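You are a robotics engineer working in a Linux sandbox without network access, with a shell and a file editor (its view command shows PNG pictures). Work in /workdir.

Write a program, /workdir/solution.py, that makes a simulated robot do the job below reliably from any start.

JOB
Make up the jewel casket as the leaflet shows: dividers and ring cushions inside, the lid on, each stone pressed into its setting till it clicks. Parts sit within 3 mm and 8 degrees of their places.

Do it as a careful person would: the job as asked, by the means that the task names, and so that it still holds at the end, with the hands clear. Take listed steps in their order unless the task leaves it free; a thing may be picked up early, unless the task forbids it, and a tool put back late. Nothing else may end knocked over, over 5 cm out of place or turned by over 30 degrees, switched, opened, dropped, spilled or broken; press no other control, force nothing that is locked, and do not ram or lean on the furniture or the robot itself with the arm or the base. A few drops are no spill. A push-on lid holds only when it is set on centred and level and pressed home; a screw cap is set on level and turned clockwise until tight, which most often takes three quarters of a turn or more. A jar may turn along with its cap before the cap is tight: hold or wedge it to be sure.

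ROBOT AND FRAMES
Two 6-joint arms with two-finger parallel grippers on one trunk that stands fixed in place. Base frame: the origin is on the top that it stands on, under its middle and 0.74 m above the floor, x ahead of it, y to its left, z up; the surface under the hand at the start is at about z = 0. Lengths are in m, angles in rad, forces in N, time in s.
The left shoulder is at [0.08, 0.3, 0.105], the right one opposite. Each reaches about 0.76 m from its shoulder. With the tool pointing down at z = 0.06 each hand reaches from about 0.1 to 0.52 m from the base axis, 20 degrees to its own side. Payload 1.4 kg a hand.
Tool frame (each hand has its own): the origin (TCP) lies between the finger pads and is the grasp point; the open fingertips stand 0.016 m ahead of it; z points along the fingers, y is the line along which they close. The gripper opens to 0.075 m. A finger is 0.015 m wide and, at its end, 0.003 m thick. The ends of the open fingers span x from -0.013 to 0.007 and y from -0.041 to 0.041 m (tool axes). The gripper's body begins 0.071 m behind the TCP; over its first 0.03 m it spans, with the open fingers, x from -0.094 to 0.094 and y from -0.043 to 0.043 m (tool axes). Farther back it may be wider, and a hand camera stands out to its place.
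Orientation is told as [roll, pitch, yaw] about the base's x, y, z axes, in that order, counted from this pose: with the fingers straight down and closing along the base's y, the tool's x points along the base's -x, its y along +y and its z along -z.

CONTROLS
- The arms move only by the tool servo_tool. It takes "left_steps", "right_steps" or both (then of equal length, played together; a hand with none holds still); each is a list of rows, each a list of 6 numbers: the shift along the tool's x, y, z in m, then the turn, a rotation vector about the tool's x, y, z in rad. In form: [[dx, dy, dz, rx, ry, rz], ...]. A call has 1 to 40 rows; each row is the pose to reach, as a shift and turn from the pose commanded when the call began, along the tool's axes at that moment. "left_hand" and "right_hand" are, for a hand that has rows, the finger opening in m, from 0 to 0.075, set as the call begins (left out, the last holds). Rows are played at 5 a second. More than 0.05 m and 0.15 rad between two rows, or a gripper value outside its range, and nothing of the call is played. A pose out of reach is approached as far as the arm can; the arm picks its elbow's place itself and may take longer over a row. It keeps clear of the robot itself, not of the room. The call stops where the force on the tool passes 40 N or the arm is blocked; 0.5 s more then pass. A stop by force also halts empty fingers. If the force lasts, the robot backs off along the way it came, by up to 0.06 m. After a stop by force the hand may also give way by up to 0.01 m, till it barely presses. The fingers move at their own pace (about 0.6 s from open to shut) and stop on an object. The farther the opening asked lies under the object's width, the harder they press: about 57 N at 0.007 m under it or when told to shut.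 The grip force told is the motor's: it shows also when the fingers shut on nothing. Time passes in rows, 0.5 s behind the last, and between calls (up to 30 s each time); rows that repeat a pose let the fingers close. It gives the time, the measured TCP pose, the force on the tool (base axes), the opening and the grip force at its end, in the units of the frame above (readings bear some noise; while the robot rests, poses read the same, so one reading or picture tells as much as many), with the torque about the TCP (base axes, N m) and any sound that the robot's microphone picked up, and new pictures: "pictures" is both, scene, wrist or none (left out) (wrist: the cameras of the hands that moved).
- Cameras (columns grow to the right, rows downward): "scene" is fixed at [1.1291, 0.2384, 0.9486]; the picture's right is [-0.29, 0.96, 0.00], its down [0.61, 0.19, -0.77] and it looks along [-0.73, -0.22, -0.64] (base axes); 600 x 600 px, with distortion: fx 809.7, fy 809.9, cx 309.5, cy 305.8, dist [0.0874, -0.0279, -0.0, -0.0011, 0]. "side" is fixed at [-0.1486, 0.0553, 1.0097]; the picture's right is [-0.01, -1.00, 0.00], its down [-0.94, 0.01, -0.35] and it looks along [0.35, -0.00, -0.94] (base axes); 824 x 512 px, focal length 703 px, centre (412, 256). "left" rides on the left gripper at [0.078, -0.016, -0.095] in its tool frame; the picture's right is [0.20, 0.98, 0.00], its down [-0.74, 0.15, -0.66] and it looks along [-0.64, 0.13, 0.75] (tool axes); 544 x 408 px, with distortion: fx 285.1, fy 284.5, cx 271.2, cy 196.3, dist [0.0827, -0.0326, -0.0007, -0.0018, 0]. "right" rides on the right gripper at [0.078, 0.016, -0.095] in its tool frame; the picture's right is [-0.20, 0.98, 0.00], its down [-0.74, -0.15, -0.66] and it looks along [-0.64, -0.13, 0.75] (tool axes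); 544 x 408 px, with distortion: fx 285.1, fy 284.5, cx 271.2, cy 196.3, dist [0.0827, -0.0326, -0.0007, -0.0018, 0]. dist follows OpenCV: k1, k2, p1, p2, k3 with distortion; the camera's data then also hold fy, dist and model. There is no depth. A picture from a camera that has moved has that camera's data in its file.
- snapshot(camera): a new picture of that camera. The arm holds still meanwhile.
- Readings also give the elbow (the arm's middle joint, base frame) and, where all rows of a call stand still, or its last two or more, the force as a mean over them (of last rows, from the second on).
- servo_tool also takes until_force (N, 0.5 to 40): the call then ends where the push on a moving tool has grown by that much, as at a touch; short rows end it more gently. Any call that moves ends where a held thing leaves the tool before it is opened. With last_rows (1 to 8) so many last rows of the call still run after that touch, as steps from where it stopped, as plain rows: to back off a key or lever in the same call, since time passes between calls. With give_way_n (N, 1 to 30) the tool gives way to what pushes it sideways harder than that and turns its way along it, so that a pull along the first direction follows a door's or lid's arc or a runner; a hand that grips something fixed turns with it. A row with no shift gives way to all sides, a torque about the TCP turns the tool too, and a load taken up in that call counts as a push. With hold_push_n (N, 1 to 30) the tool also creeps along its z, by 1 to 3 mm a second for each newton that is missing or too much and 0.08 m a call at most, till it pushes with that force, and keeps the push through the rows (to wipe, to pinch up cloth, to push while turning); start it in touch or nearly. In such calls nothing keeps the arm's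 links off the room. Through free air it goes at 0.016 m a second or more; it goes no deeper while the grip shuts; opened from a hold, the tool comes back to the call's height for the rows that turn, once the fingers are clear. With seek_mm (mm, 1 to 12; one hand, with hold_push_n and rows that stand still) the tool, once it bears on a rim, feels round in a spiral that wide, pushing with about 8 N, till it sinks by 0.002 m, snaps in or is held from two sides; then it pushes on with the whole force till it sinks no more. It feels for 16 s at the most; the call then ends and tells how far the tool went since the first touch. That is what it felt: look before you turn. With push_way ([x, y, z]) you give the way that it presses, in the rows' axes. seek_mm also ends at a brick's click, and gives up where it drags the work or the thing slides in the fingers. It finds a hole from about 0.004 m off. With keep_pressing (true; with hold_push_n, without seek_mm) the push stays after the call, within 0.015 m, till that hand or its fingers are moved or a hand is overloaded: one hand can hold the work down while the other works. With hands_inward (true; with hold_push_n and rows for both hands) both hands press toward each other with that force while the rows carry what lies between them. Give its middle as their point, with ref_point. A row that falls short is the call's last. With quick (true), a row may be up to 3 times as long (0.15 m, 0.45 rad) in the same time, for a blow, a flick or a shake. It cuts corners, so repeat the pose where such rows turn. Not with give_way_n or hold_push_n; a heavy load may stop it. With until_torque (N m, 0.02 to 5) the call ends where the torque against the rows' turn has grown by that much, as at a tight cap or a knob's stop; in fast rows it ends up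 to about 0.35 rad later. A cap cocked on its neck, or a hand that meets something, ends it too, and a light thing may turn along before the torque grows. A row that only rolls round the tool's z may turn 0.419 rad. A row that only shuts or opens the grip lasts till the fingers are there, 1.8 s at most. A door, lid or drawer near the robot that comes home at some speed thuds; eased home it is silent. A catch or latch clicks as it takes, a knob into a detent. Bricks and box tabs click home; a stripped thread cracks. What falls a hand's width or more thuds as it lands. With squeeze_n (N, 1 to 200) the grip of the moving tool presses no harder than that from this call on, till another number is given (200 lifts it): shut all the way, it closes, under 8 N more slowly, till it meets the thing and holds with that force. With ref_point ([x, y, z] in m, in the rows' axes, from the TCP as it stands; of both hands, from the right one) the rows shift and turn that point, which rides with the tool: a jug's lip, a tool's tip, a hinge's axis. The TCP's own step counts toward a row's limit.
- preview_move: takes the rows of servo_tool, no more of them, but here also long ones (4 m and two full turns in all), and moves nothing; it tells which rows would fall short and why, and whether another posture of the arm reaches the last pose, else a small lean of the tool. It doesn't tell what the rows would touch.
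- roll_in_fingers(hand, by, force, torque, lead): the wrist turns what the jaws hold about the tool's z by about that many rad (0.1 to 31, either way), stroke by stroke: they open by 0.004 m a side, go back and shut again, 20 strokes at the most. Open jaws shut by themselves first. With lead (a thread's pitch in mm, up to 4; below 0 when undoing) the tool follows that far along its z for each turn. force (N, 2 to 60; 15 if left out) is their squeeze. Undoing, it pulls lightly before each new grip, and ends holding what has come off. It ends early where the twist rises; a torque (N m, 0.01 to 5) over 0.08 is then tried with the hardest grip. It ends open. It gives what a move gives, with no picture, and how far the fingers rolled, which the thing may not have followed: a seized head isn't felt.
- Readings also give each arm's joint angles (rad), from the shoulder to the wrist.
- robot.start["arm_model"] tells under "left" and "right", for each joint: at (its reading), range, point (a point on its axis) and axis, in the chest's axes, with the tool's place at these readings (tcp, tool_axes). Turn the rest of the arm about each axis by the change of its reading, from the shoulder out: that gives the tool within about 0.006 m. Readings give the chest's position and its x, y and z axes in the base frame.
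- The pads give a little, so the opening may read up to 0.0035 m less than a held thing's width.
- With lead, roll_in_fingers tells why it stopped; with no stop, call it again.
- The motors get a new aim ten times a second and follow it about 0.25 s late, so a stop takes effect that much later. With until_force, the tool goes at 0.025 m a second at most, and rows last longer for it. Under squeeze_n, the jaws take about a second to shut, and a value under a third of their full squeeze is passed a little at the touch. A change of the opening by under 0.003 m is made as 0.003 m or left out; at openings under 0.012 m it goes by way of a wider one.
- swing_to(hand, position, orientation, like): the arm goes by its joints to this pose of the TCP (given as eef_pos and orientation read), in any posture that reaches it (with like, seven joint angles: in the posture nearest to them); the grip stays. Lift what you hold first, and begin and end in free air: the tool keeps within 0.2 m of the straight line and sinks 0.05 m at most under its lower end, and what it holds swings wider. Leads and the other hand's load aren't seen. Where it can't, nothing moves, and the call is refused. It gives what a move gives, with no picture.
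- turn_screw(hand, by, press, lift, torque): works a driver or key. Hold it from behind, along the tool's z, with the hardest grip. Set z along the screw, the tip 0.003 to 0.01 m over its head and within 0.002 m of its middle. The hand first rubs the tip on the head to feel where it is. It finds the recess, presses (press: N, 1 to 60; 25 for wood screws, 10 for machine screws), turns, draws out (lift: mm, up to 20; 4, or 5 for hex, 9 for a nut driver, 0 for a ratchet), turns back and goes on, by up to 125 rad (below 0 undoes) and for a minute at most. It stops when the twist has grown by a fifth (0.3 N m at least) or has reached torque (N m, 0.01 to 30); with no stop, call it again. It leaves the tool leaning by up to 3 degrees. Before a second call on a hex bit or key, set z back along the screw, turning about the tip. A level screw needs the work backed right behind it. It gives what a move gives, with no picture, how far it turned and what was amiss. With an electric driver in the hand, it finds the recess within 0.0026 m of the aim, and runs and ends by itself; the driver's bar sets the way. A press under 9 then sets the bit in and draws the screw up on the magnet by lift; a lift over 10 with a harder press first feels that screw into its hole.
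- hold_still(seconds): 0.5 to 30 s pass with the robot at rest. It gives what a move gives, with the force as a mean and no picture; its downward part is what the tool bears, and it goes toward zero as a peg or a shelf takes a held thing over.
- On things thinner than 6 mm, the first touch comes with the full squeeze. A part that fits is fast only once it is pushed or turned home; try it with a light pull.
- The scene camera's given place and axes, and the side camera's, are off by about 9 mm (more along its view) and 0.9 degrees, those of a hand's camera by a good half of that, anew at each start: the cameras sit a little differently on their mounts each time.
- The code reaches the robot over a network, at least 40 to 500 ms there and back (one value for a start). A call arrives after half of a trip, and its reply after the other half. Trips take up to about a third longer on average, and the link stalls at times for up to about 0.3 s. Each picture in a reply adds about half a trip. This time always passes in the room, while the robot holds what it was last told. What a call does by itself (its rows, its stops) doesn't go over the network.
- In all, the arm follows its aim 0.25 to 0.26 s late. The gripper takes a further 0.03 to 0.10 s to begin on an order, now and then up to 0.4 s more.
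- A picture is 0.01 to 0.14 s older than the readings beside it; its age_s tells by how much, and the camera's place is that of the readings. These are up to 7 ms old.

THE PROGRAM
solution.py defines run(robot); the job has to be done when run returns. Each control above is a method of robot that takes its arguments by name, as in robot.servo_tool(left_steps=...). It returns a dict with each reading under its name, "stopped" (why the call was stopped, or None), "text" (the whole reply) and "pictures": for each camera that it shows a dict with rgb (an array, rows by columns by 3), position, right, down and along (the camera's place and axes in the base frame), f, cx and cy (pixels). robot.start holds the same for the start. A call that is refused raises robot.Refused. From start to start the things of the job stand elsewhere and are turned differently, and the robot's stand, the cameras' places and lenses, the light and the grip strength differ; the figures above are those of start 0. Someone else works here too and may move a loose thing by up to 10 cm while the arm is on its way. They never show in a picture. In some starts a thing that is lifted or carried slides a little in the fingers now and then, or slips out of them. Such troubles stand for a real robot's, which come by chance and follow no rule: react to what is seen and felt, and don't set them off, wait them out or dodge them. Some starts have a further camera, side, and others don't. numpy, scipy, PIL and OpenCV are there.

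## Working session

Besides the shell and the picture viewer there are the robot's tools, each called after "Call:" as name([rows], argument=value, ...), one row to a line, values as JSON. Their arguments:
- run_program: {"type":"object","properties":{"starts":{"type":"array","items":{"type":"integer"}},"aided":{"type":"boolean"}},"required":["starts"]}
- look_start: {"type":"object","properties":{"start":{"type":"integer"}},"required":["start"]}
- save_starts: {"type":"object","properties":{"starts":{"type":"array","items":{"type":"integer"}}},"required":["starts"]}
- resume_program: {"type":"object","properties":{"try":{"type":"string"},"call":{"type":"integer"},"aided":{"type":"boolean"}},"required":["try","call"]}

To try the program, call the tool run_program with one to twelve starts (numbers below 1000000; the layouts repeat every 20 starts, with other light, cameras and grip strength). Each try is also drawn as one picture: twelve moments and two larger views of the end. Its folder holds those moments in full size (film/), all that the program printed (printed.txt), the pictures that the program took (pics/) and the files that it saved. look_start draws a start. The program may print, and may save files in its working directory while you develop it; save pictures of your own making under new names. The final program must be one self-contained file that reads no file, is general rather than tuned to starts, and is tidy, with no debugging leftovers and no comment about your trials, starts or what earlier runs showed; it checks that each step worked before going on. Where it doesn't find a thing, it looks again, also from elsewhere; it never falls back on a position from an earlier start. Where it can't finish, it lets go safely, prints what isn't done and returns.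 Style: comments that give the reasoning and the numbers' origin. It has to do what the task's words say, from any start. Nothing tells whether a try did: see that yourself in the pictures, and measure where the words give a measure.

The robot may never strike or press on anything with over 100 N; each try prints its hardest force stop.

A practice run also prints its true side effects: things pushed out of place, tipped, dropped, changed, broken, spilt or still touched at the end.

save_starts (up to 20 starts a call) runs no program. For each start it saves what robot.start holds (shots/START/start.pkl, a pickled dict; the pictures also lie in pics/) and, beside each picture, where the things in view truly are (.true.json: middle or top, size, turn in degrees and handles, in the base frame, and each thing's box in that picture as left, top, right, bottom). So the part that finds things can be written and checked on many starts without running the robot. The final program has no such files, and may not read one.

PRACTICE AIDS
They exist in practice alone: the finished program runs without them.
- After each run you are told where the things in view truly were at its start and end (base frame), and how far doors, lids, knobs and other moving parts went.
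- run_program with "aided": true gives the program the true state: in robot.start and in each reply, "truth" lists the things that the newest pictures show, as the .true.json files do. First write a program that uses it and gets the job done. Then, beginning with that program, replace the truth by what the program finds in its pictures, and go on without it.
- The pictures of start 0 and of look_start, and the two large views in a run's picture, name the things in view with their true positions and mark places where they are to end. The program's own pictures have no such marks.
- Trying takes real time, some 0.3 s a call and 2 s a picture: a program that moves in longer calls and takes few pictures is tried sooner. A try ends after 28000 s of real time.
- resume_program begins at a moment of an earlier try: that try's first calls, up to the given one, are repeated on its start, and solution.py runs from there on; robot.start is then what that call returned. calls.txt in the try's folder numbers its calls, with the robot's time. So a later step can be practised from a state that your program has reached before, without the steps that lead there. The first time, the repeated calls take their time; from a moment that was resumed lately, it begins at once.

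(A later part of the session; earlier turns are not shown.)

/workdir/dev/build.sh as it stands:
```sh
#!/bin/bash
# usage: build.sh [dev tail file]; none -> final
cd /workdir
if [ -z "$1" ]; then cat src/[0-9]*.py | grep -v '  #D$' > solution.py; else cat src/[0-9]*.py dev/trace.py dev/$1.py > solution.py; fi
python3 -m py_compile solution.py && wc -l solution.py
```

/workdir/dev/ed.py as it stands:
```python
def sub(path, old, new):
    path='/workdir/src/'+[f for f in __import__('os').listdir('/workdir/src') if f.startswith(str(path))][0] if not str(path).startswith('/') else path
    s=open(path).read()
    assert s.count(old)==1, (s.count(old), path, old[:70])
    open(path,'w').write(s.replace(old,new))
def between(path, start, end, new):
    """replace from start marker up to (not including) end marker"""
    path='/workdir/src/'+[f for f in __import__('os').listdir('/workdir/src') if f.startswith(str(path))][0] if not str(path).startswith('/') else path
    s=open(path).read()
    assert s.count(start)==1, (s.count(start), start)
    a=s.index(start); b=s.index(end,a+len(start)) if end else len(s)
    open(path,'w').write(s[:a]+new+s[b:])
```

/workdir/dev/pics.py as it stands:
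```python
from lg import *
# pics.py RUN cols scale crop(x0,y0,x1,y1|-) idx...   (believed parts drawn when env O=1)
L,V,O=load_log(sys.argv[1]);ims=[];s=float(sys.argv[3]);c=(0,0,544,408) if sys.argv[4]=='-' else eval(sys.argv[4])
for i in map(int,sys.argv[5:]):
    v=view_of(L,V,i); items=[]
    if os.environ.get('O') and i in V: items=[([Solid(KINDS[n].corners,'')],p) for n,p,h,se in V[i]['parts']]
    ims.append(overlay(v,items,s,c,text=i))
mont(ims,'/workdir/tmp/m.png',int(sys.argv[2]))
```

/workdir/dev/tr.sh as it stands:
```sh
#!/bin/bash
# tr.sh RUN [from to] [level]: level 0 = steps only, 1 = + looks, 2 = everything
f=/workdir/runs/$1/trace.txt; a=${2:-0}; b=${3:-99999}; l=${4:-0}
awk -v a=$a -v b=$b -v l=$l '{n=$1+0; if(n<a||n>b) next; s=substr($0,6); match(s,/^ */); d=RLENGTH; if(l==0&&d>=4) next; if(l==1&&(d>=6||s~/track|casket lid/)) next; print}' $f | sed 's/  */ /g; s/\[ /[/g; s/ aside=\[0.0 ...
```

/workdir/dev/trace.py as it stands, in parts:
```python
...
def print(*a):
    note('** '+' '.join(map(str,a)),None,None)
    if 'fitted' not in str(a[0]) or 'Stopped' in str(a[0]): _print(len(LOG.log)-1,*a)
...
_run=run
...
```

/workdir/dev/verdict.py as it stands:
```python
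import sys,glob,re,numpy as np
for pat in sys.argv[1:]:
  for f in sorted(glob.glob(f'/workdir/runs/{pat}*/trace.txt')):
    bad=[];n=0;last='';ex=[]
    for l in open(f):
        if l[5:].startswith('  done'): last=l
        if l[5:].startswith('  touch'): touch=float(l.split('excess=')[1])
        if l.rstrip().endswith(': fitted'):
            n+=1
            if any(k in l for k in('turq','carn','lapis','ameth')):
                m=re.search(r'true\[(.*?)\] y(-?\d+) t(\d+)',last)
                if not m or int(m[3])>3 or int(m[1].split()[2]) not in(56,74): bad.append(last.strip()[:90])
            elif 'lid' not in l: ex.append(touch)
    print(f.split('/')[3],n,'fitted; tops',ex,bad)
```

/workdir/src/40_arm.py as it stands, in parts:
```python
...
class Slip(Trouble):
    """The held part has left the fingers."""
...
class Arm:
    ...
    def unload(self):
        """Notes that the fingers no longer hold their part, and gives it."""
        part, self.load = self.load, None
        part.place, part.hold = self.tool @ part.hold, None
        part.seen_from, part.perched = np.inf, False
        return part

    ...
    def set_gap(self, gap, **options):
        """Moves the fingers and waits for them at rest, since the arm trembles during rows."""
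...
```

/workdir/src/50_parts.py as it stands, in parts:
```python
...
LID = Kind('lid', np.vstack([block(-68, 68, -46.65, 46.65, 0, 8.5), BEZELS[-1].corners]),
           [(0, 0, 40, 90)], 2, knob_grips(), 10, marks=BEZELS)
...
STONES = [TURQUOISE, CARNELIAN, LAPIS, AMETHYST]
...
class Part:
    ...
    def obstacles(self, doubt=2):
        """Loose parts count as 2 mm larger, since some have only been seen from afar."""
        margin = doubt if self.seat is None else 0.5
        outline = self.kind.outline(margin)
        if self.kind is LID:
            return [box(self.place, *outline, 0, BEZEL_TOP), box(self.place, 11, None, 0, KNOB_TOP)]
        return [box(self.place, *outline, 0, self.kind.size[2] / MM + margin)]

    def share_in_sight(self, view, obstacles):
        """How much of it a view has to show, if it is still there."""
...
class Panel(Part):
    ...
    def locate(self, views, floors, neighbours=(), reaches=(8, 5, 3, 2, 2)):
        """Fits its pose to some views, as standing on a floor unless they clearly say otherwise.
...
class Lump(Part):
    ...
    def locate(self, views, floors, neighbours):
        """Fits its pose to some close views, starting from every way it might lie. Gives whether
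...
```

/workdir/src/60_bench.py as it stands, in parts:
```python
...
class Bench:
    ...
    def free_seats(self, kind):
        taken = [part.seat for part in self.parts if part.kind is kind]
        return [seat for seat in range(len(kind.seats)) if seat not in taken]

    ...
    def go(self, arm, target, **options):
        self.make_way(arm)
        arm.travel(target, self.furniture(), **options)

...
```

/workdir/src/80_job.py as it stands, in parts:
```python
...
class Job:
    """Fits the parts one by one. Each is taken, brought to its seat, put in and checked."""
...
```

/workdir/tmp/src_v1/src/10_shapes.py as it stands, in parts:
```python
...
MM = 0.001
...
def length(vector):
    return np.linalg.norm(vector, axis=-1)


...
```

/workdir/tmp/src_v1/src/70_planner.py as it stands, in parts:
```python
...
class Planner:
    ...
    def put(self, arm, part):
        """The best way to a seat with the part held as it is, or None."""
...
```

Call:
run_program(starts=[226,228,230,234], aided=true)

```text
start 226: the program ran to its end; ended at 2526 s after 1769 calls; force stops 0; side effects: none; picture: runs/040_start226/film.png
truly, at the start (base frame, m): long divider middle [0.23, 0.202, 0.023], turned -90.0 degrees; short divider middle [0.325, 0.137, 0.023], turned 0.0 degrees; short divider middle [0.325, 0.192, 0.023], turned 0.0 degrees; ring cushion middle [0.287, 0.299, 0.022], turned 76.0 degrees; ring cushion middle [0.377, 0.3, 0.022], turned -102.0 degrees; casket lid middle [0.377, -0.173, 0.027], turned -90.0 degrees; round turquoise stone middle [0.149, 0.218, 0.007], turned 20.0 degrees; round turquoise stone middle [0.163, -0.253, 0.007], turned -24.0 degrees; round turquoise stone middle [0.39, 0.046, 0.019], turned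 7.0 degrees; round turquoise stone middle [0.393, -0.323, 0.007], turned 61.0 degrees; oval carnelian stone middle [0.178, -0.091, 0.007], turned -61.0 degrees; oval carnelian stone middle [0.343, -0.331, 0.007], turned 52.0 degrees; square lapis stone middle [0.28, -0.123, 0.019], turned -90.0 degrees; square lapis stone middle [0.412, -0.272, 0.019], turned -129.0 degrees; round amethyst stone middle [0.326, -0.294, 0.019], turned -108.0 degrees; casket leaflet middle [0.555, 0.042, 0.133], turned -91.0 degrees
truly, at the end (base frame, m): long divider middle [0.315, 0.002, 0.027], turned -90.0 degrees; short divider middle [0.315, 0.024, 0.027], turned 0.0 degrees; short divider middle [0.315, -0.02, 0.027], turned 0.0 degrees; ring cushion middle [0.295, 0.003, 0.026], turned -90.0 degrees; ring cushion middle [0.335, 0.003, 0.026], turned -90.0 degrees; casket lid middle [0.315, 0.002, 0.055], turned -90.0 degrees; round turquoise stone middle [0.286, -0.048, 0.056], turned -169.0 degrees; round turquoise stone middle [0.344, -0.048, 0.056], turned -79.0 degrees; round turquoise stone middle [0.344, 0.052, 0.056], turned 159.0 degrees; round turquoise stone middle [0.286, 0.052, 0.056], turned -146.0 degrees; oval carnelian stone middle [0.285, 0.002, 0.056], turned 91.0 degrees; oval carnelian stone middle [0.345, 0.002, 0.056], turned -91.0 degrees; square lapis stone middle [0.315, 0.038, 0.056], turned -90.0 degrees; square lapis stone middle [0.315, -0.034, 0.056], turned 180.0 degrees; round amethyst stone middle [0.315, 0.002, 0.074], turned -53.0 degrees; casket body middle [0.315, 0.002, 0.029], turned -90.0 degrees
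303 drop cushion [-29.0 297.0  76.0]
396 drop cushion [ 21.0   1.0 103.0]
447 drop lid [ 2.0  1.0 93.0]
451 lid: it does not sit in the rim
536 drop turquoise [27.0 49.0 94.0]
650 turquoise: it has not clicked into its setting
822 turquoise: it is no longer where it was
855 drop turquoise [-28.0 -50.0  91.0]
1032 drop turquoise [-106.0 -239.0  115.0]
1109 drop turquoise [  49.0 -115.0  123.0]
1210 drop carnelian [ -18.0 -170.0  129.0]
1216 carnelian: it is no longer where it was
1391 drop carnelian [  48.0 -215.0  132.0]
1460 drop lapis [ -0.0 -38.0  99.0]
1566 drop lapis [  85.0 -191.0  121.0]
1574 lapis: it is no longer where it was
1706 drop amethyst [ 1.0 -1.0 98.0]
calls 1770 pics 209 cpu 367

start 228: the program ran to its end; ended at 3035 s after 1698 calls; force stops 0; side effects: none; picture: runs/040_start228/film.png
truly, at the start (base frame, m): long divider middle [0.23, 0.202, 0.023], turned -90.0 degrees; short divider middle [0.325, 0.137, 0.023], turned 0.0 degrees; short divider middle [0.325, 0.192, 0.023], turned 0.0 degrees; ring cushion middle [0.283, 0.297, 0.022], turned 31.0 degrees; ring cushion middle [0.353, 0.3, 0.022], turned 93.0 degrees; casket lid middle [0.377, -0.173, 0.027], turned -90.0 degrees; round turquoise stone middle [0.213, -0.19, 0.019], turned 117.0 degrees; round turquoise stone middle [0.16, -0.093, 0.007], turned 94.0 degrees; round turquoise stone middle [0.301, -0.231, 0.019], turned -77.0 degrees; oval carnelian stone middle [0.153, 0.018, 0.007], turned 72.0 degrees; oval carnelian stone middle [0.314, -0.28, 0.019], turned -54.0 degrees; square lapis stone middle [0.291, -0.093, 0.019], turned 88.0 degrees; square lapis stone middle [0.421, -0.27, 0.019], turned -89.0 degrees; round amethyst stone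 middle [0.407, -0.303, 0.019], turned 167.0 degrees; casket body middle [0.315, 0.002, 0.029], turned -90.0 degrees; casket board middle [0.315, 0.002, 0.011], turned -90.0 degrees
truly, at the end (base frame, m): long divider middle [0.314, 0.002, 0.027], turned -90.0 degrees; short divider middle [0.315, -0.02, 0.027], turned 0.0 degrees; ring cushion middle [0.294, 0.001, 0.026], turned 90.0 degrees; ring cushion middle [0.334, 0.002, 0.026], turned 90.0 degrees; casket lid middle [0.314, 0.003, 0.055], turned -90.0 degrees; round turquoise stone middle [0.285, -0.047, 0.056], turned 63.0 degrees; round turquoise stone middle [0.343, 0.053, 0.056], turned -139.0 degrees; round turquoise stone middle [0.285, 0.053, 0.056], turned 29.0 degrees; round turquoise stone middle [0.35, -0.075, 0.028], turned -54.0 degrees; oval carnelian stone middle [0.153, 0.018, 0.007], turned 72.0 degrees; oval carnelian stone middle [0.314, -0.28, 0.019], turned -54.0 degrees; square lapis stone middle [0.291, -0.093, 0.019], turned 88.0 degrees; square lapis stone middle [0.421, -0.27, 0.019], turned -89.0 degrees; round amethyst stone middle [0.407, -0.303, 0.019], turned 167.0 degrees; casket body middle [0.315, 0.002, 0.029], turned -90.0 degrees; casket board middle [0.315, 0.002, 0.011], turned -90.0 degrees
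318 drop cushion [-22.0  -2.0 103.0]
361 drop cushion [ 18.0  -0.0 102.0]
405 drop lid [ -2.0   0.0 110.0]
409 lid: it does not sit in the rim
512 drop turquoise [30.0 51.0 88.0]
620 turquoise: it has not clicked into its setting
794 drop turquoise [-47.0 -61.0 118.0]
800 turquoise: it is no longer where it was
885 drop turquoise [ 28.0 -50.0  83.0]
1005 drop turquoise [ 34.0 -78.0 123.0]
1055 turquoise: no sure grip was found
1122 turquoise: no sure grip was found
1195 turquoise: no sure grip was found
1262 turquoise: no sure grip was found
1329 turquoise: no sure grip was found
1396 turquoise: no sure grip was found
1463 turquoise: no sure grip was found
1507 turquoise: it is no longer where it was
1559 turquoise: no sure grip was found
1626 turquoise: no sure grip was found
1693 turquoise: no sure grip was found
1693 Stopped, because the turquoise could not be fitted. Not fitted: 1 x turquoise, 2 x carnelian, 2 x lapis, 1 x amethyst.
calls 1699 pics 255 cpu 660

start 230: the program ran to its end; ended at 2386 s after 1832 calls; force stops 0; side effects: none; picture: runs/040_start230/film.png
truly, at the start (base frame, m): long divider middle [0.23, 0.102, 0.023], turned -90.0 degrees; short divider middle [0.325, 0.037, 0.023], turned 0.0 degrees; short divider middle [0.325, 0.092, 0.023], turned 0.0 degrees; ring cushion middle [0.372, 0.206, 0.022], turned 174.0 degrees; ring cushion middle [0.452, 0.149, 0.018], turned -12.0 degrees; casket lid middle [0.377, -0.273, 0.027], turned -90.0 degrees; round turquoise stone middle [0.228, 0.001, 0.019], turned 140.0 degrees; round turquoise stone middle [0.147, -0.268, 0.007], turned 180.0 degrees; round turquoise stone middle [0.287, -0.427, 0.007], turned -132.0 degrees; round turquoise stone middle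 [0.329, -0.447, 0.007], turned 180.0 degrees; oval carnelian stone middle [0.168, -0.185, 0.007], turned 48.0 degrees; oval carnelian stone middle [0.41, -0.434, 0.007], turned -143.0 degrees; square lapis stone middle [0.389, 0.011, 0.019], turned 85.0 degrees; square lapis stone middle [0.284, -0.194, 0.019], turned -135.0 degrees; round amethyst stone middle [0.468, -0.388, 0.008], turned 161.0 degrees; casket body middle [0.315, -0.098, 0.029], turned -90.0 degrees
truly, at the end (base frame, m): long divider middle [0.315, -0.097, 0.027], turned -90.0 degrees; short divider middle [0.315, -0.12, 0.027], turned 0.0 degrees; short divider middle [0.314, -0.075, 0.027], turned 0.0 degrees; ring cushion middle [0.335, -0.097, 0.026], turned 90.0 degrees; casket lid middle [0.314, -0.098, 0.055], turned -90.0 degrees; round turquoise stone middle [0.343, -0.148, 0.056], turned 23.0 degrees; round turquoise stone middle [0.285, -0.148, 0.056], turned -93.0 degrees; round turquoise stone middle [0.343, -0.048, 0.056], turned 151.0 degrees; round turquoise stone middle [0.285, -0.048, 0.056], turned 69.0 degrees; oval carnelian stone middle [0.344, -0.098, 0.056], turned 89.0 degrees; oval carnelian stone middle [0.284, -0.098, 0.056], turned -94.0 degrees; square lapis stone middle [0.314, -0.062, 0.056], turned 0.0 degrees; square lapis stone middle [0.314, -0.134, 0.056], turned 180.0 degrees; round amethyst stone middle [0.314, -0.098, 0.074], turned 119.0 degrees; casket body middle [0.315, -0.098, 0.029], turned -90.0 degrees; casket board middle [0.315, -0.098, 0.011], turned -90.0 degrees
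313 drop cushion [-21.0 259.0  46.0]
413 drop cushion [-24.0   1.0  93.0]
461 drop lid [  52.0 -111.0  118.0]
467 lid: it is no longer where it was
553 drop turquoise [ 28.0 -51.0  85.0]
560 turquoise: it is no longer where it was
690 drop turquoise [-149.0 -167.0   68.0]
698 turquoise: it is no longer where it was
726 turquoise: the fingers came down on something
960 drop turquoise [ -30.0 -327.0   76.0]
1138 drop turquoise [  37.0 -208.0   46.0]
1145 turquoise: it is no longer where it was
1269 drop carnelian [-150.0  -11.0  119.0]
1483 drop carnelian [-31.0   1.0 102.0]
1574 drop lapis [-31.0 -95.0 100.0]
1649 drop lapis [ 75.0 111.0 109.0]
1733 drop amethyst [  22.0 -258.0   79.0]
calls 1833 pics 223 cpu 447

start 234: the program ran to its end; ended at 1686 s after 1345 calls; force stops 0; side effects: none; picture: runs/040_start234/film.png
truly, at the start (base frame, m): long divider middle [0.23, 0.102, 0.023], turned -90.0 degrees; short divider middle [0.325, 0.037, 0.023], turned 0.0 degrees; short divider middle [0.325, 0.092, 0.023], turned 0.0 degrees; ring cushion middle [0.356, 0.169, 0.022], turned -124.0 degrees; ring cushion middle [0.368, 0.24, 0.01], turned -149.0 degrees; casket lid middle [0.377, -0.273, 0.027], turned -90.0 degrees; round turquoise stone middle [0.156, -0.219, 0.007], turned 146.0 degrees; round turquoise stone middle [0.17, -0.093, 0.007], turned -33.0 degrees; round turquoise stone middle [0.255, -0.437, 0.007], turned 21.0 degrees; round turquoise stone middle [0.223, -0.384, 0.019], turned -35.0 degrees; oval carnelian stone middle [0.156, -0.342, 0.007], turned 106.0 degrees; oval carnelian stone middle [0.202, -0.427, 0.007], turned -12.0 degrees; square lapis stone middle [0.388, -0.406, 0.019], turned -104.0 degrees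; square lapis stone middle [0.349, -0.398, 0.019], turned 82.0 degrees; round amethyst stone middle [0.283, -0.291, 0.019], turned -156.0 degrees; casket leaflet middle [0.569, -0.076, 0.133], turned -95.0 degrees
truly, at the end (base frame, m): long divider middle [0.314, -0.099, 0.027], turned -90.0 degrees; short divider middle [0.314, -0.12, 0.027], turned 0.0 degrees; short divider middle [0.314, -0.076, 0.027], turned 0.0 degrees; ring cushion middle [0.294, -0.098, 0.026], turned -91.0 degrees; ring cushion middle [0.334, -0.099, 0.026], turned -90.0 degrees; casket lid middle [0.314, -0.098, 0.055], turned -90.0 degrees; round turquoise stone middle [0.285, -0.148, 0.056], turned -153.0 degrees; round turquoise stone middle [0.343, -0.148, 0.056], turned -7.0 degrees; round turquoise stone middle [0.343, -0.048, 0.056], turned -3.0 degrees; round turquoise stone middle [0.285, -0.048, 0.056], turned -172.0 degrees; oval carnelian stone middle [0.344, -0.098, 0.056], turned -90.0 degrees; oval carnelian stone middle [0.284, -0.098, 0.056], turned -93.0 degrees; square lapis stone middle [0.314, -0.062, 0.056], turned -90.0 degrees; square lapis stone middle [0.314, -0.134, 0.056], turned 180.0 degrees; round amethyst stone middle [0.314, -0.098, 0.074], turned 29.0 degrees; casket body middle [0.315, -0.098, 0.029], turned -90.0 degrees
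305 drop cushion [-24.0  -1.0  85.0]
358 drop cushion [16.0 -0.0 79.0]
402 drop lid [  0.0  -0.0 110.0]
429 drop turquoise [-148.0    5.0   77.0]
524 drop turquoise [-157.0 -122.0   60.0]
609 drop turquoise [-28.0  49.0  81.0]
697 drop turquoise [ 31.0  47.0 116.0]
703 turquoise: it is no longer where it was
836 drop carnelian [-30.0   3.0 102.0]
937 drop carnelian [-30.0  -1.0  80.0]
1084 drop lapis [  33.0 -300.0   83.0]
1162 drop lapis [ 16.0  14.0 118.0]
1291 drop amethyst [-1.0 -0.0 98.0]
calls 1346 pics 167 cpu 293
```

```bash
cd /workdir; python3 dev/verdict.py 040; bash dev/tr.sh 040_start228 1005 1125 1 | grep -v "in hand\|mount\|preview" | sed 's/ r\[[^]]*\]//; s/ d\[[^]]*\]//' | cut -c1-140 | head -32;  python3 dev/pics.py 040_start228 4 0.8 - $(grep " locate " runs/040_start228/trace.txt | awk '$1>=1005 && $1<=1060 {print $1}' | uniq | head -4)
```

```text
040_start226 15 fitted; tops [-1.2, -1.1, -0.5, -1.8, -2.1] []
040_start228 9 fitted; tops [-0.5, -0.5, -0.3, -1.7, -1.2] []
040_start230 15 fitted; tops [-1.6, -1.2, -1.6, -1.9, -1.3] []
040_start234 15 fitted; tops [-0.7, -0.8, -0.5, -1.3, -2.1] []
1005 ** drop turquoise [34.0 -78.0 123.0]
1005 ** turquoise: dropped (fitted)
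1009 take kind=turquoise at=[34.4 -77.7 28.3]
1009 pick l at[-81 394 163] est[34.4 -77.7 28.3] y81 t0 true[-30 -49 56] y63 t0 score=3.02 lean=6 gap=30.0
1015 wider share=0.55 wider=0.52
1015 locate kind=turquoise planes=[32] cost=20 margin=5 tilt=0
1015 pick l at[33 -76 82] est[35.5 -76.9 28.4] y60 t0 true[35 -77 28] y-54 t0 score=2.99 lean=6 gap=30.0
1020 pick l at[34 -74 72] est[35.5 -76.9 28.4] y60 t0 true[35 -77 28] y-54 t0 score=3.1 lean=6 gap=30.0
1025 locate kind=turquoise planes=[36] cost=6 margin=10 tilt=0
1025 pick l at[36 -78 87] est[35.0 -77.3 28.4] y61 t0 true[35 -77 28] y-54 t0 score=3.06 lean=6 gap=30.0
1030 pick l at[35 -75 69] est[35.0 -77.3 28.4] y61 t0 true[35 -77 28] y-54 t0 score=3.18 lean=6 gap=30.0
1035 locate kind=turquoise planes=[29] cost=21 margin=10 tilt=0
1035 pick l at[35 -77 89] est[35.5 -77.4 28.3] y60 t0 true[35 -77 28] y-54 t0 score=3.06 lean=6 gap=30.0
1040 pick l at[35 -77 71] est[35.5 -77.4 28.3] y60 t0 true[35 -77 28] y-54 t0 score=3.18 lean=6 gap=30.0
1045 wider share=0.53 wider=0.53
1045 locate kind=turquoise planes=[36] cost=10 margin=8 tilt=0
1045 pick l at[6 -88 88] est[34.5 -77.3 28.4] y60 t0 true[35 -77 28] y-54 t0 score=3.0 lean=6 gap=30.0
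1050 pick l at[34 -76 75] est[34.5 -77.3 28.4] y60 t0 true[35 -77 28] y-54 t0 score=3.12 lean=6 gap=30.0
1055 wider share=0.37 wider=0.4
1055 locate kind=turquoise planes=[36] cost=8 margin=8 tilt=0
1055 ** turquoise: no sure grip was found
1075 take kind=turquoise at=[34.4 -77.2 28.4]
1075 pick l at[-82 395 160] est[34.4 -77.2 28.4] y60 t0 true[35 -77 28] y-54 t0 score=2.99 lean=6 gap=30.0
1082 locate kind=turquoise planes=[33] cost=18 margin=5 tilt=0
1082 pick l at[35 -77 89] est[34.9 -76.9 28.3] y0 t0 true[35 -77 28] y-54 t0 score=3.0 lean=6 gap=30.0
1087 pick l at[34 -74 71] est[34.9 -76.9 28.3] y0 t0 true[35 -77 28] y-54 t0 score=3.12 lean=6 gap=30.0
1092 locate kind=turquoise planes=[36] cost=5 margin=10 tilt=0
1092 pick l at[36 -78 88] est[34.8 -77.3 28.4] y60 t0 true[35 -77 28] y-54 t0 score=3.03 lean=6 gap=30.0
1097 pick l at[34 -74 73] est[34.8 -77.3 28.4] y60 t0 true[35 -77 28] y-54 t0 score=3.15 lean=6 gap=30.0
1102 locate kind=turquoise planes=[29] cost=22 margin=10 tilt=0
1102 pick l at[35 -77 88] est[35.6 -77.5 28.3] y60 t0 true[35 -77 28] y-54 t0 score=3.08 lean=6 gap=30.0
1107 pick l at[34 -76 72] est[35.6 -77.5 28.3] y60 t0 true[35 -77 28] y-54 t0 score=3.2 lean=6 gap=30.0
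```

View /workdir/tmp/m.png

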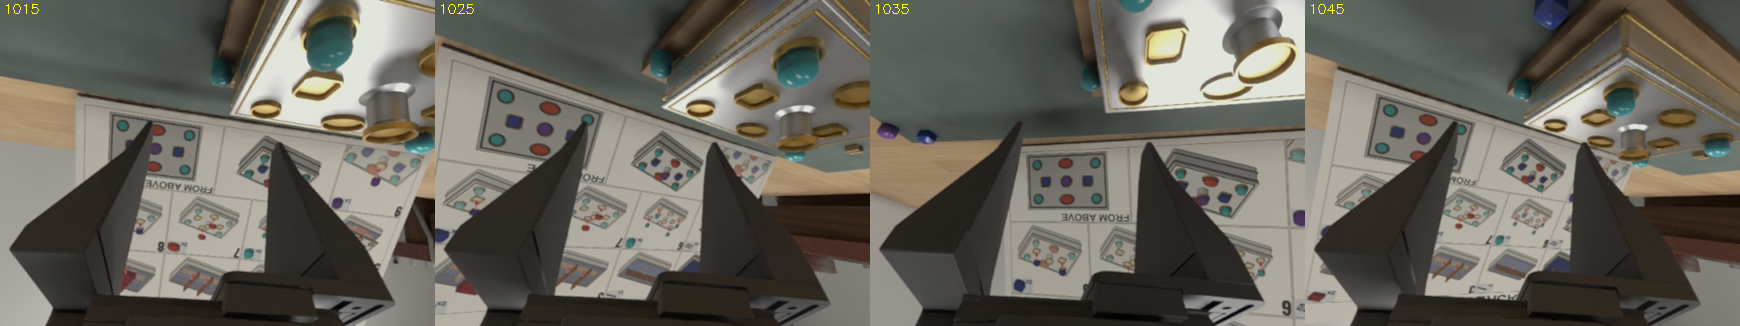

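```bash
cd /workdir; python3 - <<'E'
import sys; sys.path.insert(0,'dev')
from ed import *
between('80','''            views = [old for old in views[-3:]''','''        part.doubts += 1''','''            newest = [old for old in views[-3:] if length(old.eye - view.eye) > 0.03] + [view]
            sightings += 1
            if bench.locate(part, newest):
                views = newest
            elif views and part.share_in_sight(view, bench.obstacles(part)) < 0.5:
                part.sure = False  # something stands before it, so views from the side have to do
            else:
                views = [view] if bench.locate(part, [view]) else []
                sightings = len(views)
''')
E
cat > dev/x10.py <<'E'
# lid and stones only; every stone is first dropped beside the casket's wall
def experiment(robot):
    global KIT
    KIT=[LID]+STONES
    rng=np.random.default_rng(int(abs(robot.start['right_eef_pos'][0])*1e6))
    put_in=Job._put_in; done=set()
    def faulty(s,arm,part,put):
        key=(part.kind.name,len(s.bench.free_seats(part.kind)))
        if part.kind in STONES and key not in done:
            done.add(key); out=rng.uniform(8,13); u=rng.uniform(-1,1); side=rng.choice([-1,1])
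            xy=np.array((side*(47+out),u*65) if rng.random()<.5 else (u*45,side*(69+out)))*MM
            tool=put.tool.copy(); tool[:3,3]=np.r_[xy,.082]
            s.bench.go(arm,tool); arm.set_gap(arm.load_gap+.008,squeeze_n=200)
            print('drop',part.kind.name,np.round(xy*1e3)); arm.unload(); raise Slip('dropped (fitted)')
        return put_in(s,arm,part,put)
    Job._put_in=faulty
    _run(robot)
E
bash dev/build.sh x10
```

```text
2635 solution.py
```

Call:
run_program(starts=[228,221], aided=true)

```text
start 228: the program ran to its end; ended at 3803 s after 2172 calls; force stops 0; side effects: none; picture: runs/041_start228/film.png
truly, at the start (base frame, m): long divider middle [0.23, 0.202, 0.023], turned -90.0 degrees; short divider middle [0.325, 0.137, 0.023], turned 0.0 degrees; short divider middle [0.325, 0.192, 0.023], turned 0.0 degrees; ring cushion middle [0.283, 0.297, 0.022], turned 31.0 degrees; ring cushion middle [0.353, 0.3, 0.022], turned 93.0 degrees; casket lid middle [0.377, -0.173, 0.027], turned -90.0 degrees; round turquoise stone middle [0.213, -0.19, 0.019], turned 117.0 degrees; round turquoise stone middle [0.16, -0.093, 0.007], turned 94.0 degrees; round turquoise stone middle [0.301, -0.231, 0.019], turned -77.0 degrees; oval carnelian stone middle [0.153, 0.018, 0.007], turned 72.0 degrees; oval carnelian stone middle [0.314, -0.28, 0.019], turned -54.0 degrees; square lapis stone middle [0.291, -0.093, 0.019], turned 88.0 degrees; square lapis stone middle [0.421, -0.27, 0.019], turned -89.0 degrees; round amethyst stone middle [0.407, -0.303, 0.019], turned 167.0 degrees; casket body middle [0.315, 0.002, 0.029], turned -90.0 degrees; casket board middle [0.315, 0.002, 0.011], turned -90.0 degrees
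truly, at the end (base frame, m): long divider middle [0.23, 0.202, 0.023], turned -90.0 degrees; short divider middle [0.325, 0.137, 0.023], turned 0.0 degrees; short divider middle [0.325, 0.192, 0.023], turned 0.0 degrees; ring cushion middle [0.283, 0.297, 0.022], turned 31.0 degrees; ring cushion middle [0.353, 0.3, 0.022], turned 94.0 degrees; casket lid middle [0.315, 0.003, 0.055], turned -90.0 degrees; round turquoise stone middle [0.286, -0.047, 0.056], turned 177.0 degrees; round turquoise stone middle [0.344, 0.053, 0.056], turned 32.0 degrees; round turquoise stone middle [0.286, 0.053, 0.056], turned -79.0 degrees; round turquoise stone middle [0.344, -0.047, 0.056], turned 60.0 degrees; oval carnelian stone middle [0.285, 0.003, 0.056], turned 89.0 degrees; oval carnelian stone middle [0.345, 0.003, 0.056], turned 90.0 degrees; square lapis stone middle [0.315, 0.039, 0.056], turned 0.0 degrees; square lapis stone middle [0.315, -0.033, 0.056], turned -90.0 degrees; round amethyst stone middle [0.315, 0.003, 0.074], turned -158.0 degrees; casket body middle [0.315, 0.002, 0.029], turned -90.0 degrees
113 drop turquoise [22.0 80.0]
189 drop turquoise [ 15.0 -78.0]
278 drop turquoise [ 57.0 -15.0]
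331 turquoise: no sure grip was found
469 drop turquoise [-24.0  82.0]
659 drop carnelian [59.0 37.0]
669 carnelian: it is no longer where it was
784 carnelian: it slipped out of the fingers
860 drop carnelian [-13.0  77.0]
867 carnelian: it is no longer where it was
917 carnelian: no sure grip was found
981 carnelian: no sure grip was found
1045 carnelian: no sure grip was found
1110 carnelian: no sure grip was found
1177 carnelian: no sure grip was found
1244 carnelian: no sure grip was found
1312 carnelian: no sure grip was found
1377 carnelian: no sure grip was found
1678 drop lapis [ 29.0 -81.0]
1740 lapis: no sure grip was found
1836 lapis: it is no longer where it was
1897 drop lapis [ 57.0 -63.0]
1906 lapis: it is no longer where it was
2046 drop amethyst [57.0 18.0]
2057 amethyst: it is no longer where it was
2110 amethyst: the fingers came down on something
calls 2173 pics 349 cpu 734

start 221: the program ran to its end; ended at 3969 s after 2277 calls; force stops 0; side effects: none; picture: runs/041_start221/film.png
truly, at the start (base frame, m): long divider middle [0.23, 0.102, 0.023], turned -90.0 degrees; short divider middle [0.325, 0.037, 0.023], turned 0.0 degrees; short divider middle [0.325, 0.092, 0.023], turned 0.0 degrees; ring cushion middle [0.248, 0.209, 0.022], turned 103.0 degrees; ring cushion middle [0.299, 0.134, 0.022], turned -121.0 degrees; casket lid middle [0.377, -0.273, 0.027], turned -90.0 degrees; round turquoise stone middle [0.247, -0.084, 0.019], turned -97.0 degrees; round turquoise stone middle [0.24, -0.032, 0.019], turned 163.0 degrees; round turquoise stone middle [0.246, -0.38, 0.019], turned -165.0 degrees; round turquoise stone middle [0.295, -0.283, 0.019], turned 122.0 degrees; oval carnelian stone middle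 [0.163, -0.336, 0.007], turned -80.0 degrees; oval carnelian stone middle [0.209, -0.396, 0.019], turned -52.0 degrees; square lapis stone middle [0.298, -0.193, 0.019], turned -177.0 degrees; square lapis stone middle [0.404, -0.365, 0.019], turned 179.0 degrees; round amethyst stone middle [0.299, -0.237, 0.019], turned 136.0 degrees; casket leaflet middle [0.572, -0.146, 0.133], turned -93.0 degrees
truly, at the end (base frame, m): long divider middle [0.23, 0.102, 0.023], turned -90.0 degrees; short divider middle [0.325, 0.037, 0.023], turned 0.0 degrees; short divider middle [0.325, 0.092, 0.023], turned 0.0 degrees; ring cushion middle [0.248, 0.209, 0.022], turned 103.0 degrees; ring cushion middle [0.299, 0.134, 0.022], turned -121.0 degrees; casket lid middle [0.315, -0.098, 0.055], turned -90.0 degrees; round turquoise stone middle [0.344, -0.148, 0.056], turned 144.0 degrees; round turquoise stone middle [0.344, -0.048, 0.056], turned -37.0 degrees; round turquoise stone middle [0.286, -0.048, 0.056], turned -18.0 degrees; round turquoise stone middle [0.286, -0.148, 0.056], turned 54.0 degrees; oval carnelian stone middle [0.285, -0.098, 0.056], turned 88.0 degrees; oval carnelian stone middle [0.345, -0.098, 0.056], turned -92.0 degrees; square lapis stone middle [0.315, -0.134, 0.056], turned 0.0 degrees; square lapis stone middle [0.274, -0.236, 0.019], turned -92.0 degrees; round amethyst stone middle [0.299, -0.237, 0.019], turned 136.0 degrees; casket body middle [0.315, -0.098, 0.029], turned -90.0 degrees
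133 drop turquoise [-10.0  79.0]
141 turquoise: it is no longer where it was
259 drop turquoise [24.0 82.0]
266 turquoise: it is no longer where it was
388 drop turquoise [ 28.0 -77.0]
397 turquoise: it is no longer where it was
481 drop turquoise [ 57.0 -21.0]
489 turquoise: it is no longer where it was
643 drop carnelian [-28.0 -81.0]
652 carnelian: it is no longer where it was
811 drop carnelian [ 55.0 -53.0]
858 carnelian: no sure grip was found
905 carnelian: no sure grip was found
952 carnelian: no sure grip was found
1015 carnelian: no sure grip was found
1079 carnelian: no sure grip was found
1142 carnelian: no sure grip was found
1205 carnelian: no sure grip was found
1269 carnelian: no sure grip was found
1434 drop lapis [25.0 81.0]
1441 lapis: it is no longer where it was
1489 lapis: the fingers came down on something
1627 drop lapis [-41.0 -77.0]
1634 lapis: it is no longer where it was
1688 lapis: no sure grip was found
1753 lapis: no sure grip was found
1818 lapis: no sure grip was found
1883 lapis: no sure grip was found
1948 lapis: no sure grip was found
2013 lapis: no sure grip was found
2078 lapis: no sure grip was found
2143 lapis: no sure grip was found
2208 lapis: no sure grip was found
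2273 lapis: no sure grip was found
2273 Stopped, because the lapis could not be fitted. Not fitted: 1 x lapis, 1 x amethyst.
calls 2278 pics 387 cpu 667
```

```bash
cd /workdir; F='s/ r\[[^]]*\]//; s/ d\[[^]]*\]//; s/kind=//; s/ lean=/ l/; s/ gap=.*//'; t(){ bash dev/tr.sh $1 $2 $3 1 | grep -v "in hand\|mount\|preview\|wider" | sed "$F" | cut -c1-120; echo; }; t 041_start221 1627 1690; t 041_start221 811 858; t 041_start228 867 917
```

```text
1627 ** drop lapis [-41.0 -77.0]
1627 ** lapis: dropped (fitted)
1630 take lapis at=[-40.2 -75.4 53.0]
1630 pick r at[-39 -76 113] est[-40.2 -75.4 53.0] y90 t0 true[0 -36 56] y0 t0 score=3.31 l0
1634 lost lapis at=[-40.2 -75.4 53.0]
1634 ** lapis: it is no longer where it was
1644 new lapis at=[-40.8 -138.0 19.0]
1644 take lapis at=[-40.8 -138.0 19.0]
1644 pick r at[-61 -98 161] est[-40.8 -138.0 19.0] y0 t0 true[-41 -138 19] y-92 t0 score=3.24 l24
1648 locate lapis planes=[36] cost=10 margin=30 tilt=0
1648 pick r at[-40 -139 61] est[-40.9 -138.7 19.0] y0 t0 true[-41 -138 19] y-92 t0 score=3.19 l24
1653 locate lapis planes=[36, 36] cost=364 margin=33 tilt=0
1653 locate lapis planes=[36] cost=323 margin=6 tilt=90
1653 pick r at[-46 -139 63] est[-40.9 -138.7 19.0] y0 t0 true[-41 -138 19] y-92 t0 score=3.31 l24
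1658 locate lapis planes=[36] cost=15 margin=28 tilt=0
1658 pick r at[-39 -138 59] est[-41.1 -137.5 19.0] y-11 t0 true[-41 -138 19] y-92 t0 score=3.59 l18
1663 locate lapis planes=[36, 35] cost=392 margin=31 tilt=0
1663 locate lapis planes=[35] cost=326 margin=5 tilt=90
1663 pick r at[-46 -137 61] est[-41.1 -137.5 19.0] y-11 t0 true[-41 -138 19] y-92 t0 score=3.7 l18
1668 locate lapis planes=[36] cost=4 margin=18 tilt=0
1668 pick r at[-40 -138 62] est[-40.8 -138.0 19.0] y-4 t0 true[-41 -138 19] y-92 t0 score=3.19 l24
1673 locate lapis planes=[36, 36] cost=362 margin=16 tilt=0
1673 locate lapis planes=[36] cost=312 margin=9 tilt=90
1673 pick r at[-47 -139 62] est[-40.8 -138.0 19.0] y-4 t0 true[-41 -138 19] y-92 t0 score=3.31 l24
1678 locate lapis planes=[36] cost=316 margin=24 tilt=135
1678 locate lapis planes=[36] cost=316 margin=24 tilt=135
1678 pick r at[-41 -138 63] est[-40.8 -138.0 19.0] y-4 t0 true[-41 -138 19] y-92 t0 score=3.24 l24
1683 locate lapis planes=[36] cost=9 margin=19 tilt=0
1683 pick r at[-41 -139 59] est[-40.9 -138.7 18.9] y2 t0 true[-41 -138 19] y-92 t0 score=3.19 l24
1688 locate lapis planes=[36, 36] cost=362 margin=15 tilt=0
1688 locate lapis planes=[36] cost=306 margin=8 tilt=59
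1688 ** lapis: no sure grip was found

 811 ** drop carnelian [55.0 -53.0]
 811 ** carnelian: dropped (fitted)
 814 take carnelian at=[55.5 -53.1 28.3]
 814 pick r at[56 -53 112] est[55.5 -53.1 28.3] y-90 t0 true[-30 0 56] y87 t0 score=-0.22 l0
 818 locate carnelian planes=[36] cost=13 margin=11 tilt=0
 818 pick r at[59 -83 89] est[55.0 -53.9 28.4] y89 t0 true[55 -54 28] y89 t0 score=-0.23 l0
 823 pick r at[57 -55 73] est[60.5 -55.3 28.4] y89 t0 true[55 -54 28] y89 t0 score=0.57 l0
 828 pick r at[61 -54 92] est[60.5 -55.3 28.4] y89 t0 true[55 -54 28] y89 t0 score=0.45 l0
 834 locate carnelian planes=[27] cost=7 margin=11 tilt=0
 834 pick r at[76 -81 70] est[55.0 -54.4 28.4] y93 t0 true[55 -54 28] y89 t0 score=-0.49 l0
 839 pick r at[55 -54 74] est[59.6 -54.1 28.4] y93 t0 true[55 -54 28] y89 t0 score=0.26 l0
 844 locate carnelian planes=[22] cost=2 margin=12 tilt=0
 844 pick r at[55 -84 90] est[54.8 -53.7 28.4] y85 t0 true[55 -54 28] y89 t0 score=-0.09 l0
 849 pick r at[55 -54 72] est[60.8 -55.4 28.4] y85 t0 true[55 -54 28] y89 t0 score=0.58 l0
 854 locate carnelian planes=[16] cost=18 margin=13 tilt=0
 858 new carnelian at=[56.2 -57.8 28.3]
 858 ** carnelian: no sure grip was found

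 867 lost carnelian at=[-10.1 80.4 28.3]
 867 new carnelian at=[18.2 118.9 19.0]
 867 ** carnelian: it is no longer where it was
 870 take carnelian at=[18.2 118.9 19.0]
 870 pick l at[-83 399 159] est[18.2 118.9 19.0] y0 t0 true[16 118 19] y69 t90 score=-0.25 l0
 876 locate carnelian planes=[20] cost=23 margin=16 tilt=140
 876 pick l at[22 117 61] est[15.7 116.0 21.2] y-129 t140 true[16 118 19] y69 t90 score=-1.63 l114
 881 locate carnelian planes=[20, 21] cost=72 margin=22 tilt=93
 886 locate carnelian planes=[20, 21, 33] cost=116 margin=52 tilt=90
 891 locate carnelian planes=[20, 21, 33, 35] cost=136 margin=50 tilt=90
 897 locate carnelian planes=[21, 33, 35, 27] cost=95 margin=73 tilt=89
 902 locate carnelian planes=[33, 35, 27, 33] cost=81 margin=71 tilt=85
 907 locate carnelian planes=[35, 27, 33, 23] cost=112 margin=89 tilt=90
 912 locate carnelian planes=[27, 33, 23, 22] cost=182 margin=101 tilt=90
 917 locate carnelian planes=[33, 23, 22, 23] cost=182 margin=52 tilt=90
 917 ** carnelian: no sure grip was found
```

```bash
cd /workdir; O=1 python3 dev/pics.py 041_start221 3 1 - 1648 1653 1663 818 823 854; cp tmp/m.png tmp/m1.png; O=1 python3 dev/pics.py 041_start228 3 1 - 881 886 891; python3 -c "
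import cv2,numpy as np
a=cv2.imread('tmp/m1.png');b=cv2.imread('tmp/m.png');cv2.imwrite('tmp/m.png',np.vstack([a,b]))"
```

```text
(no output)
```

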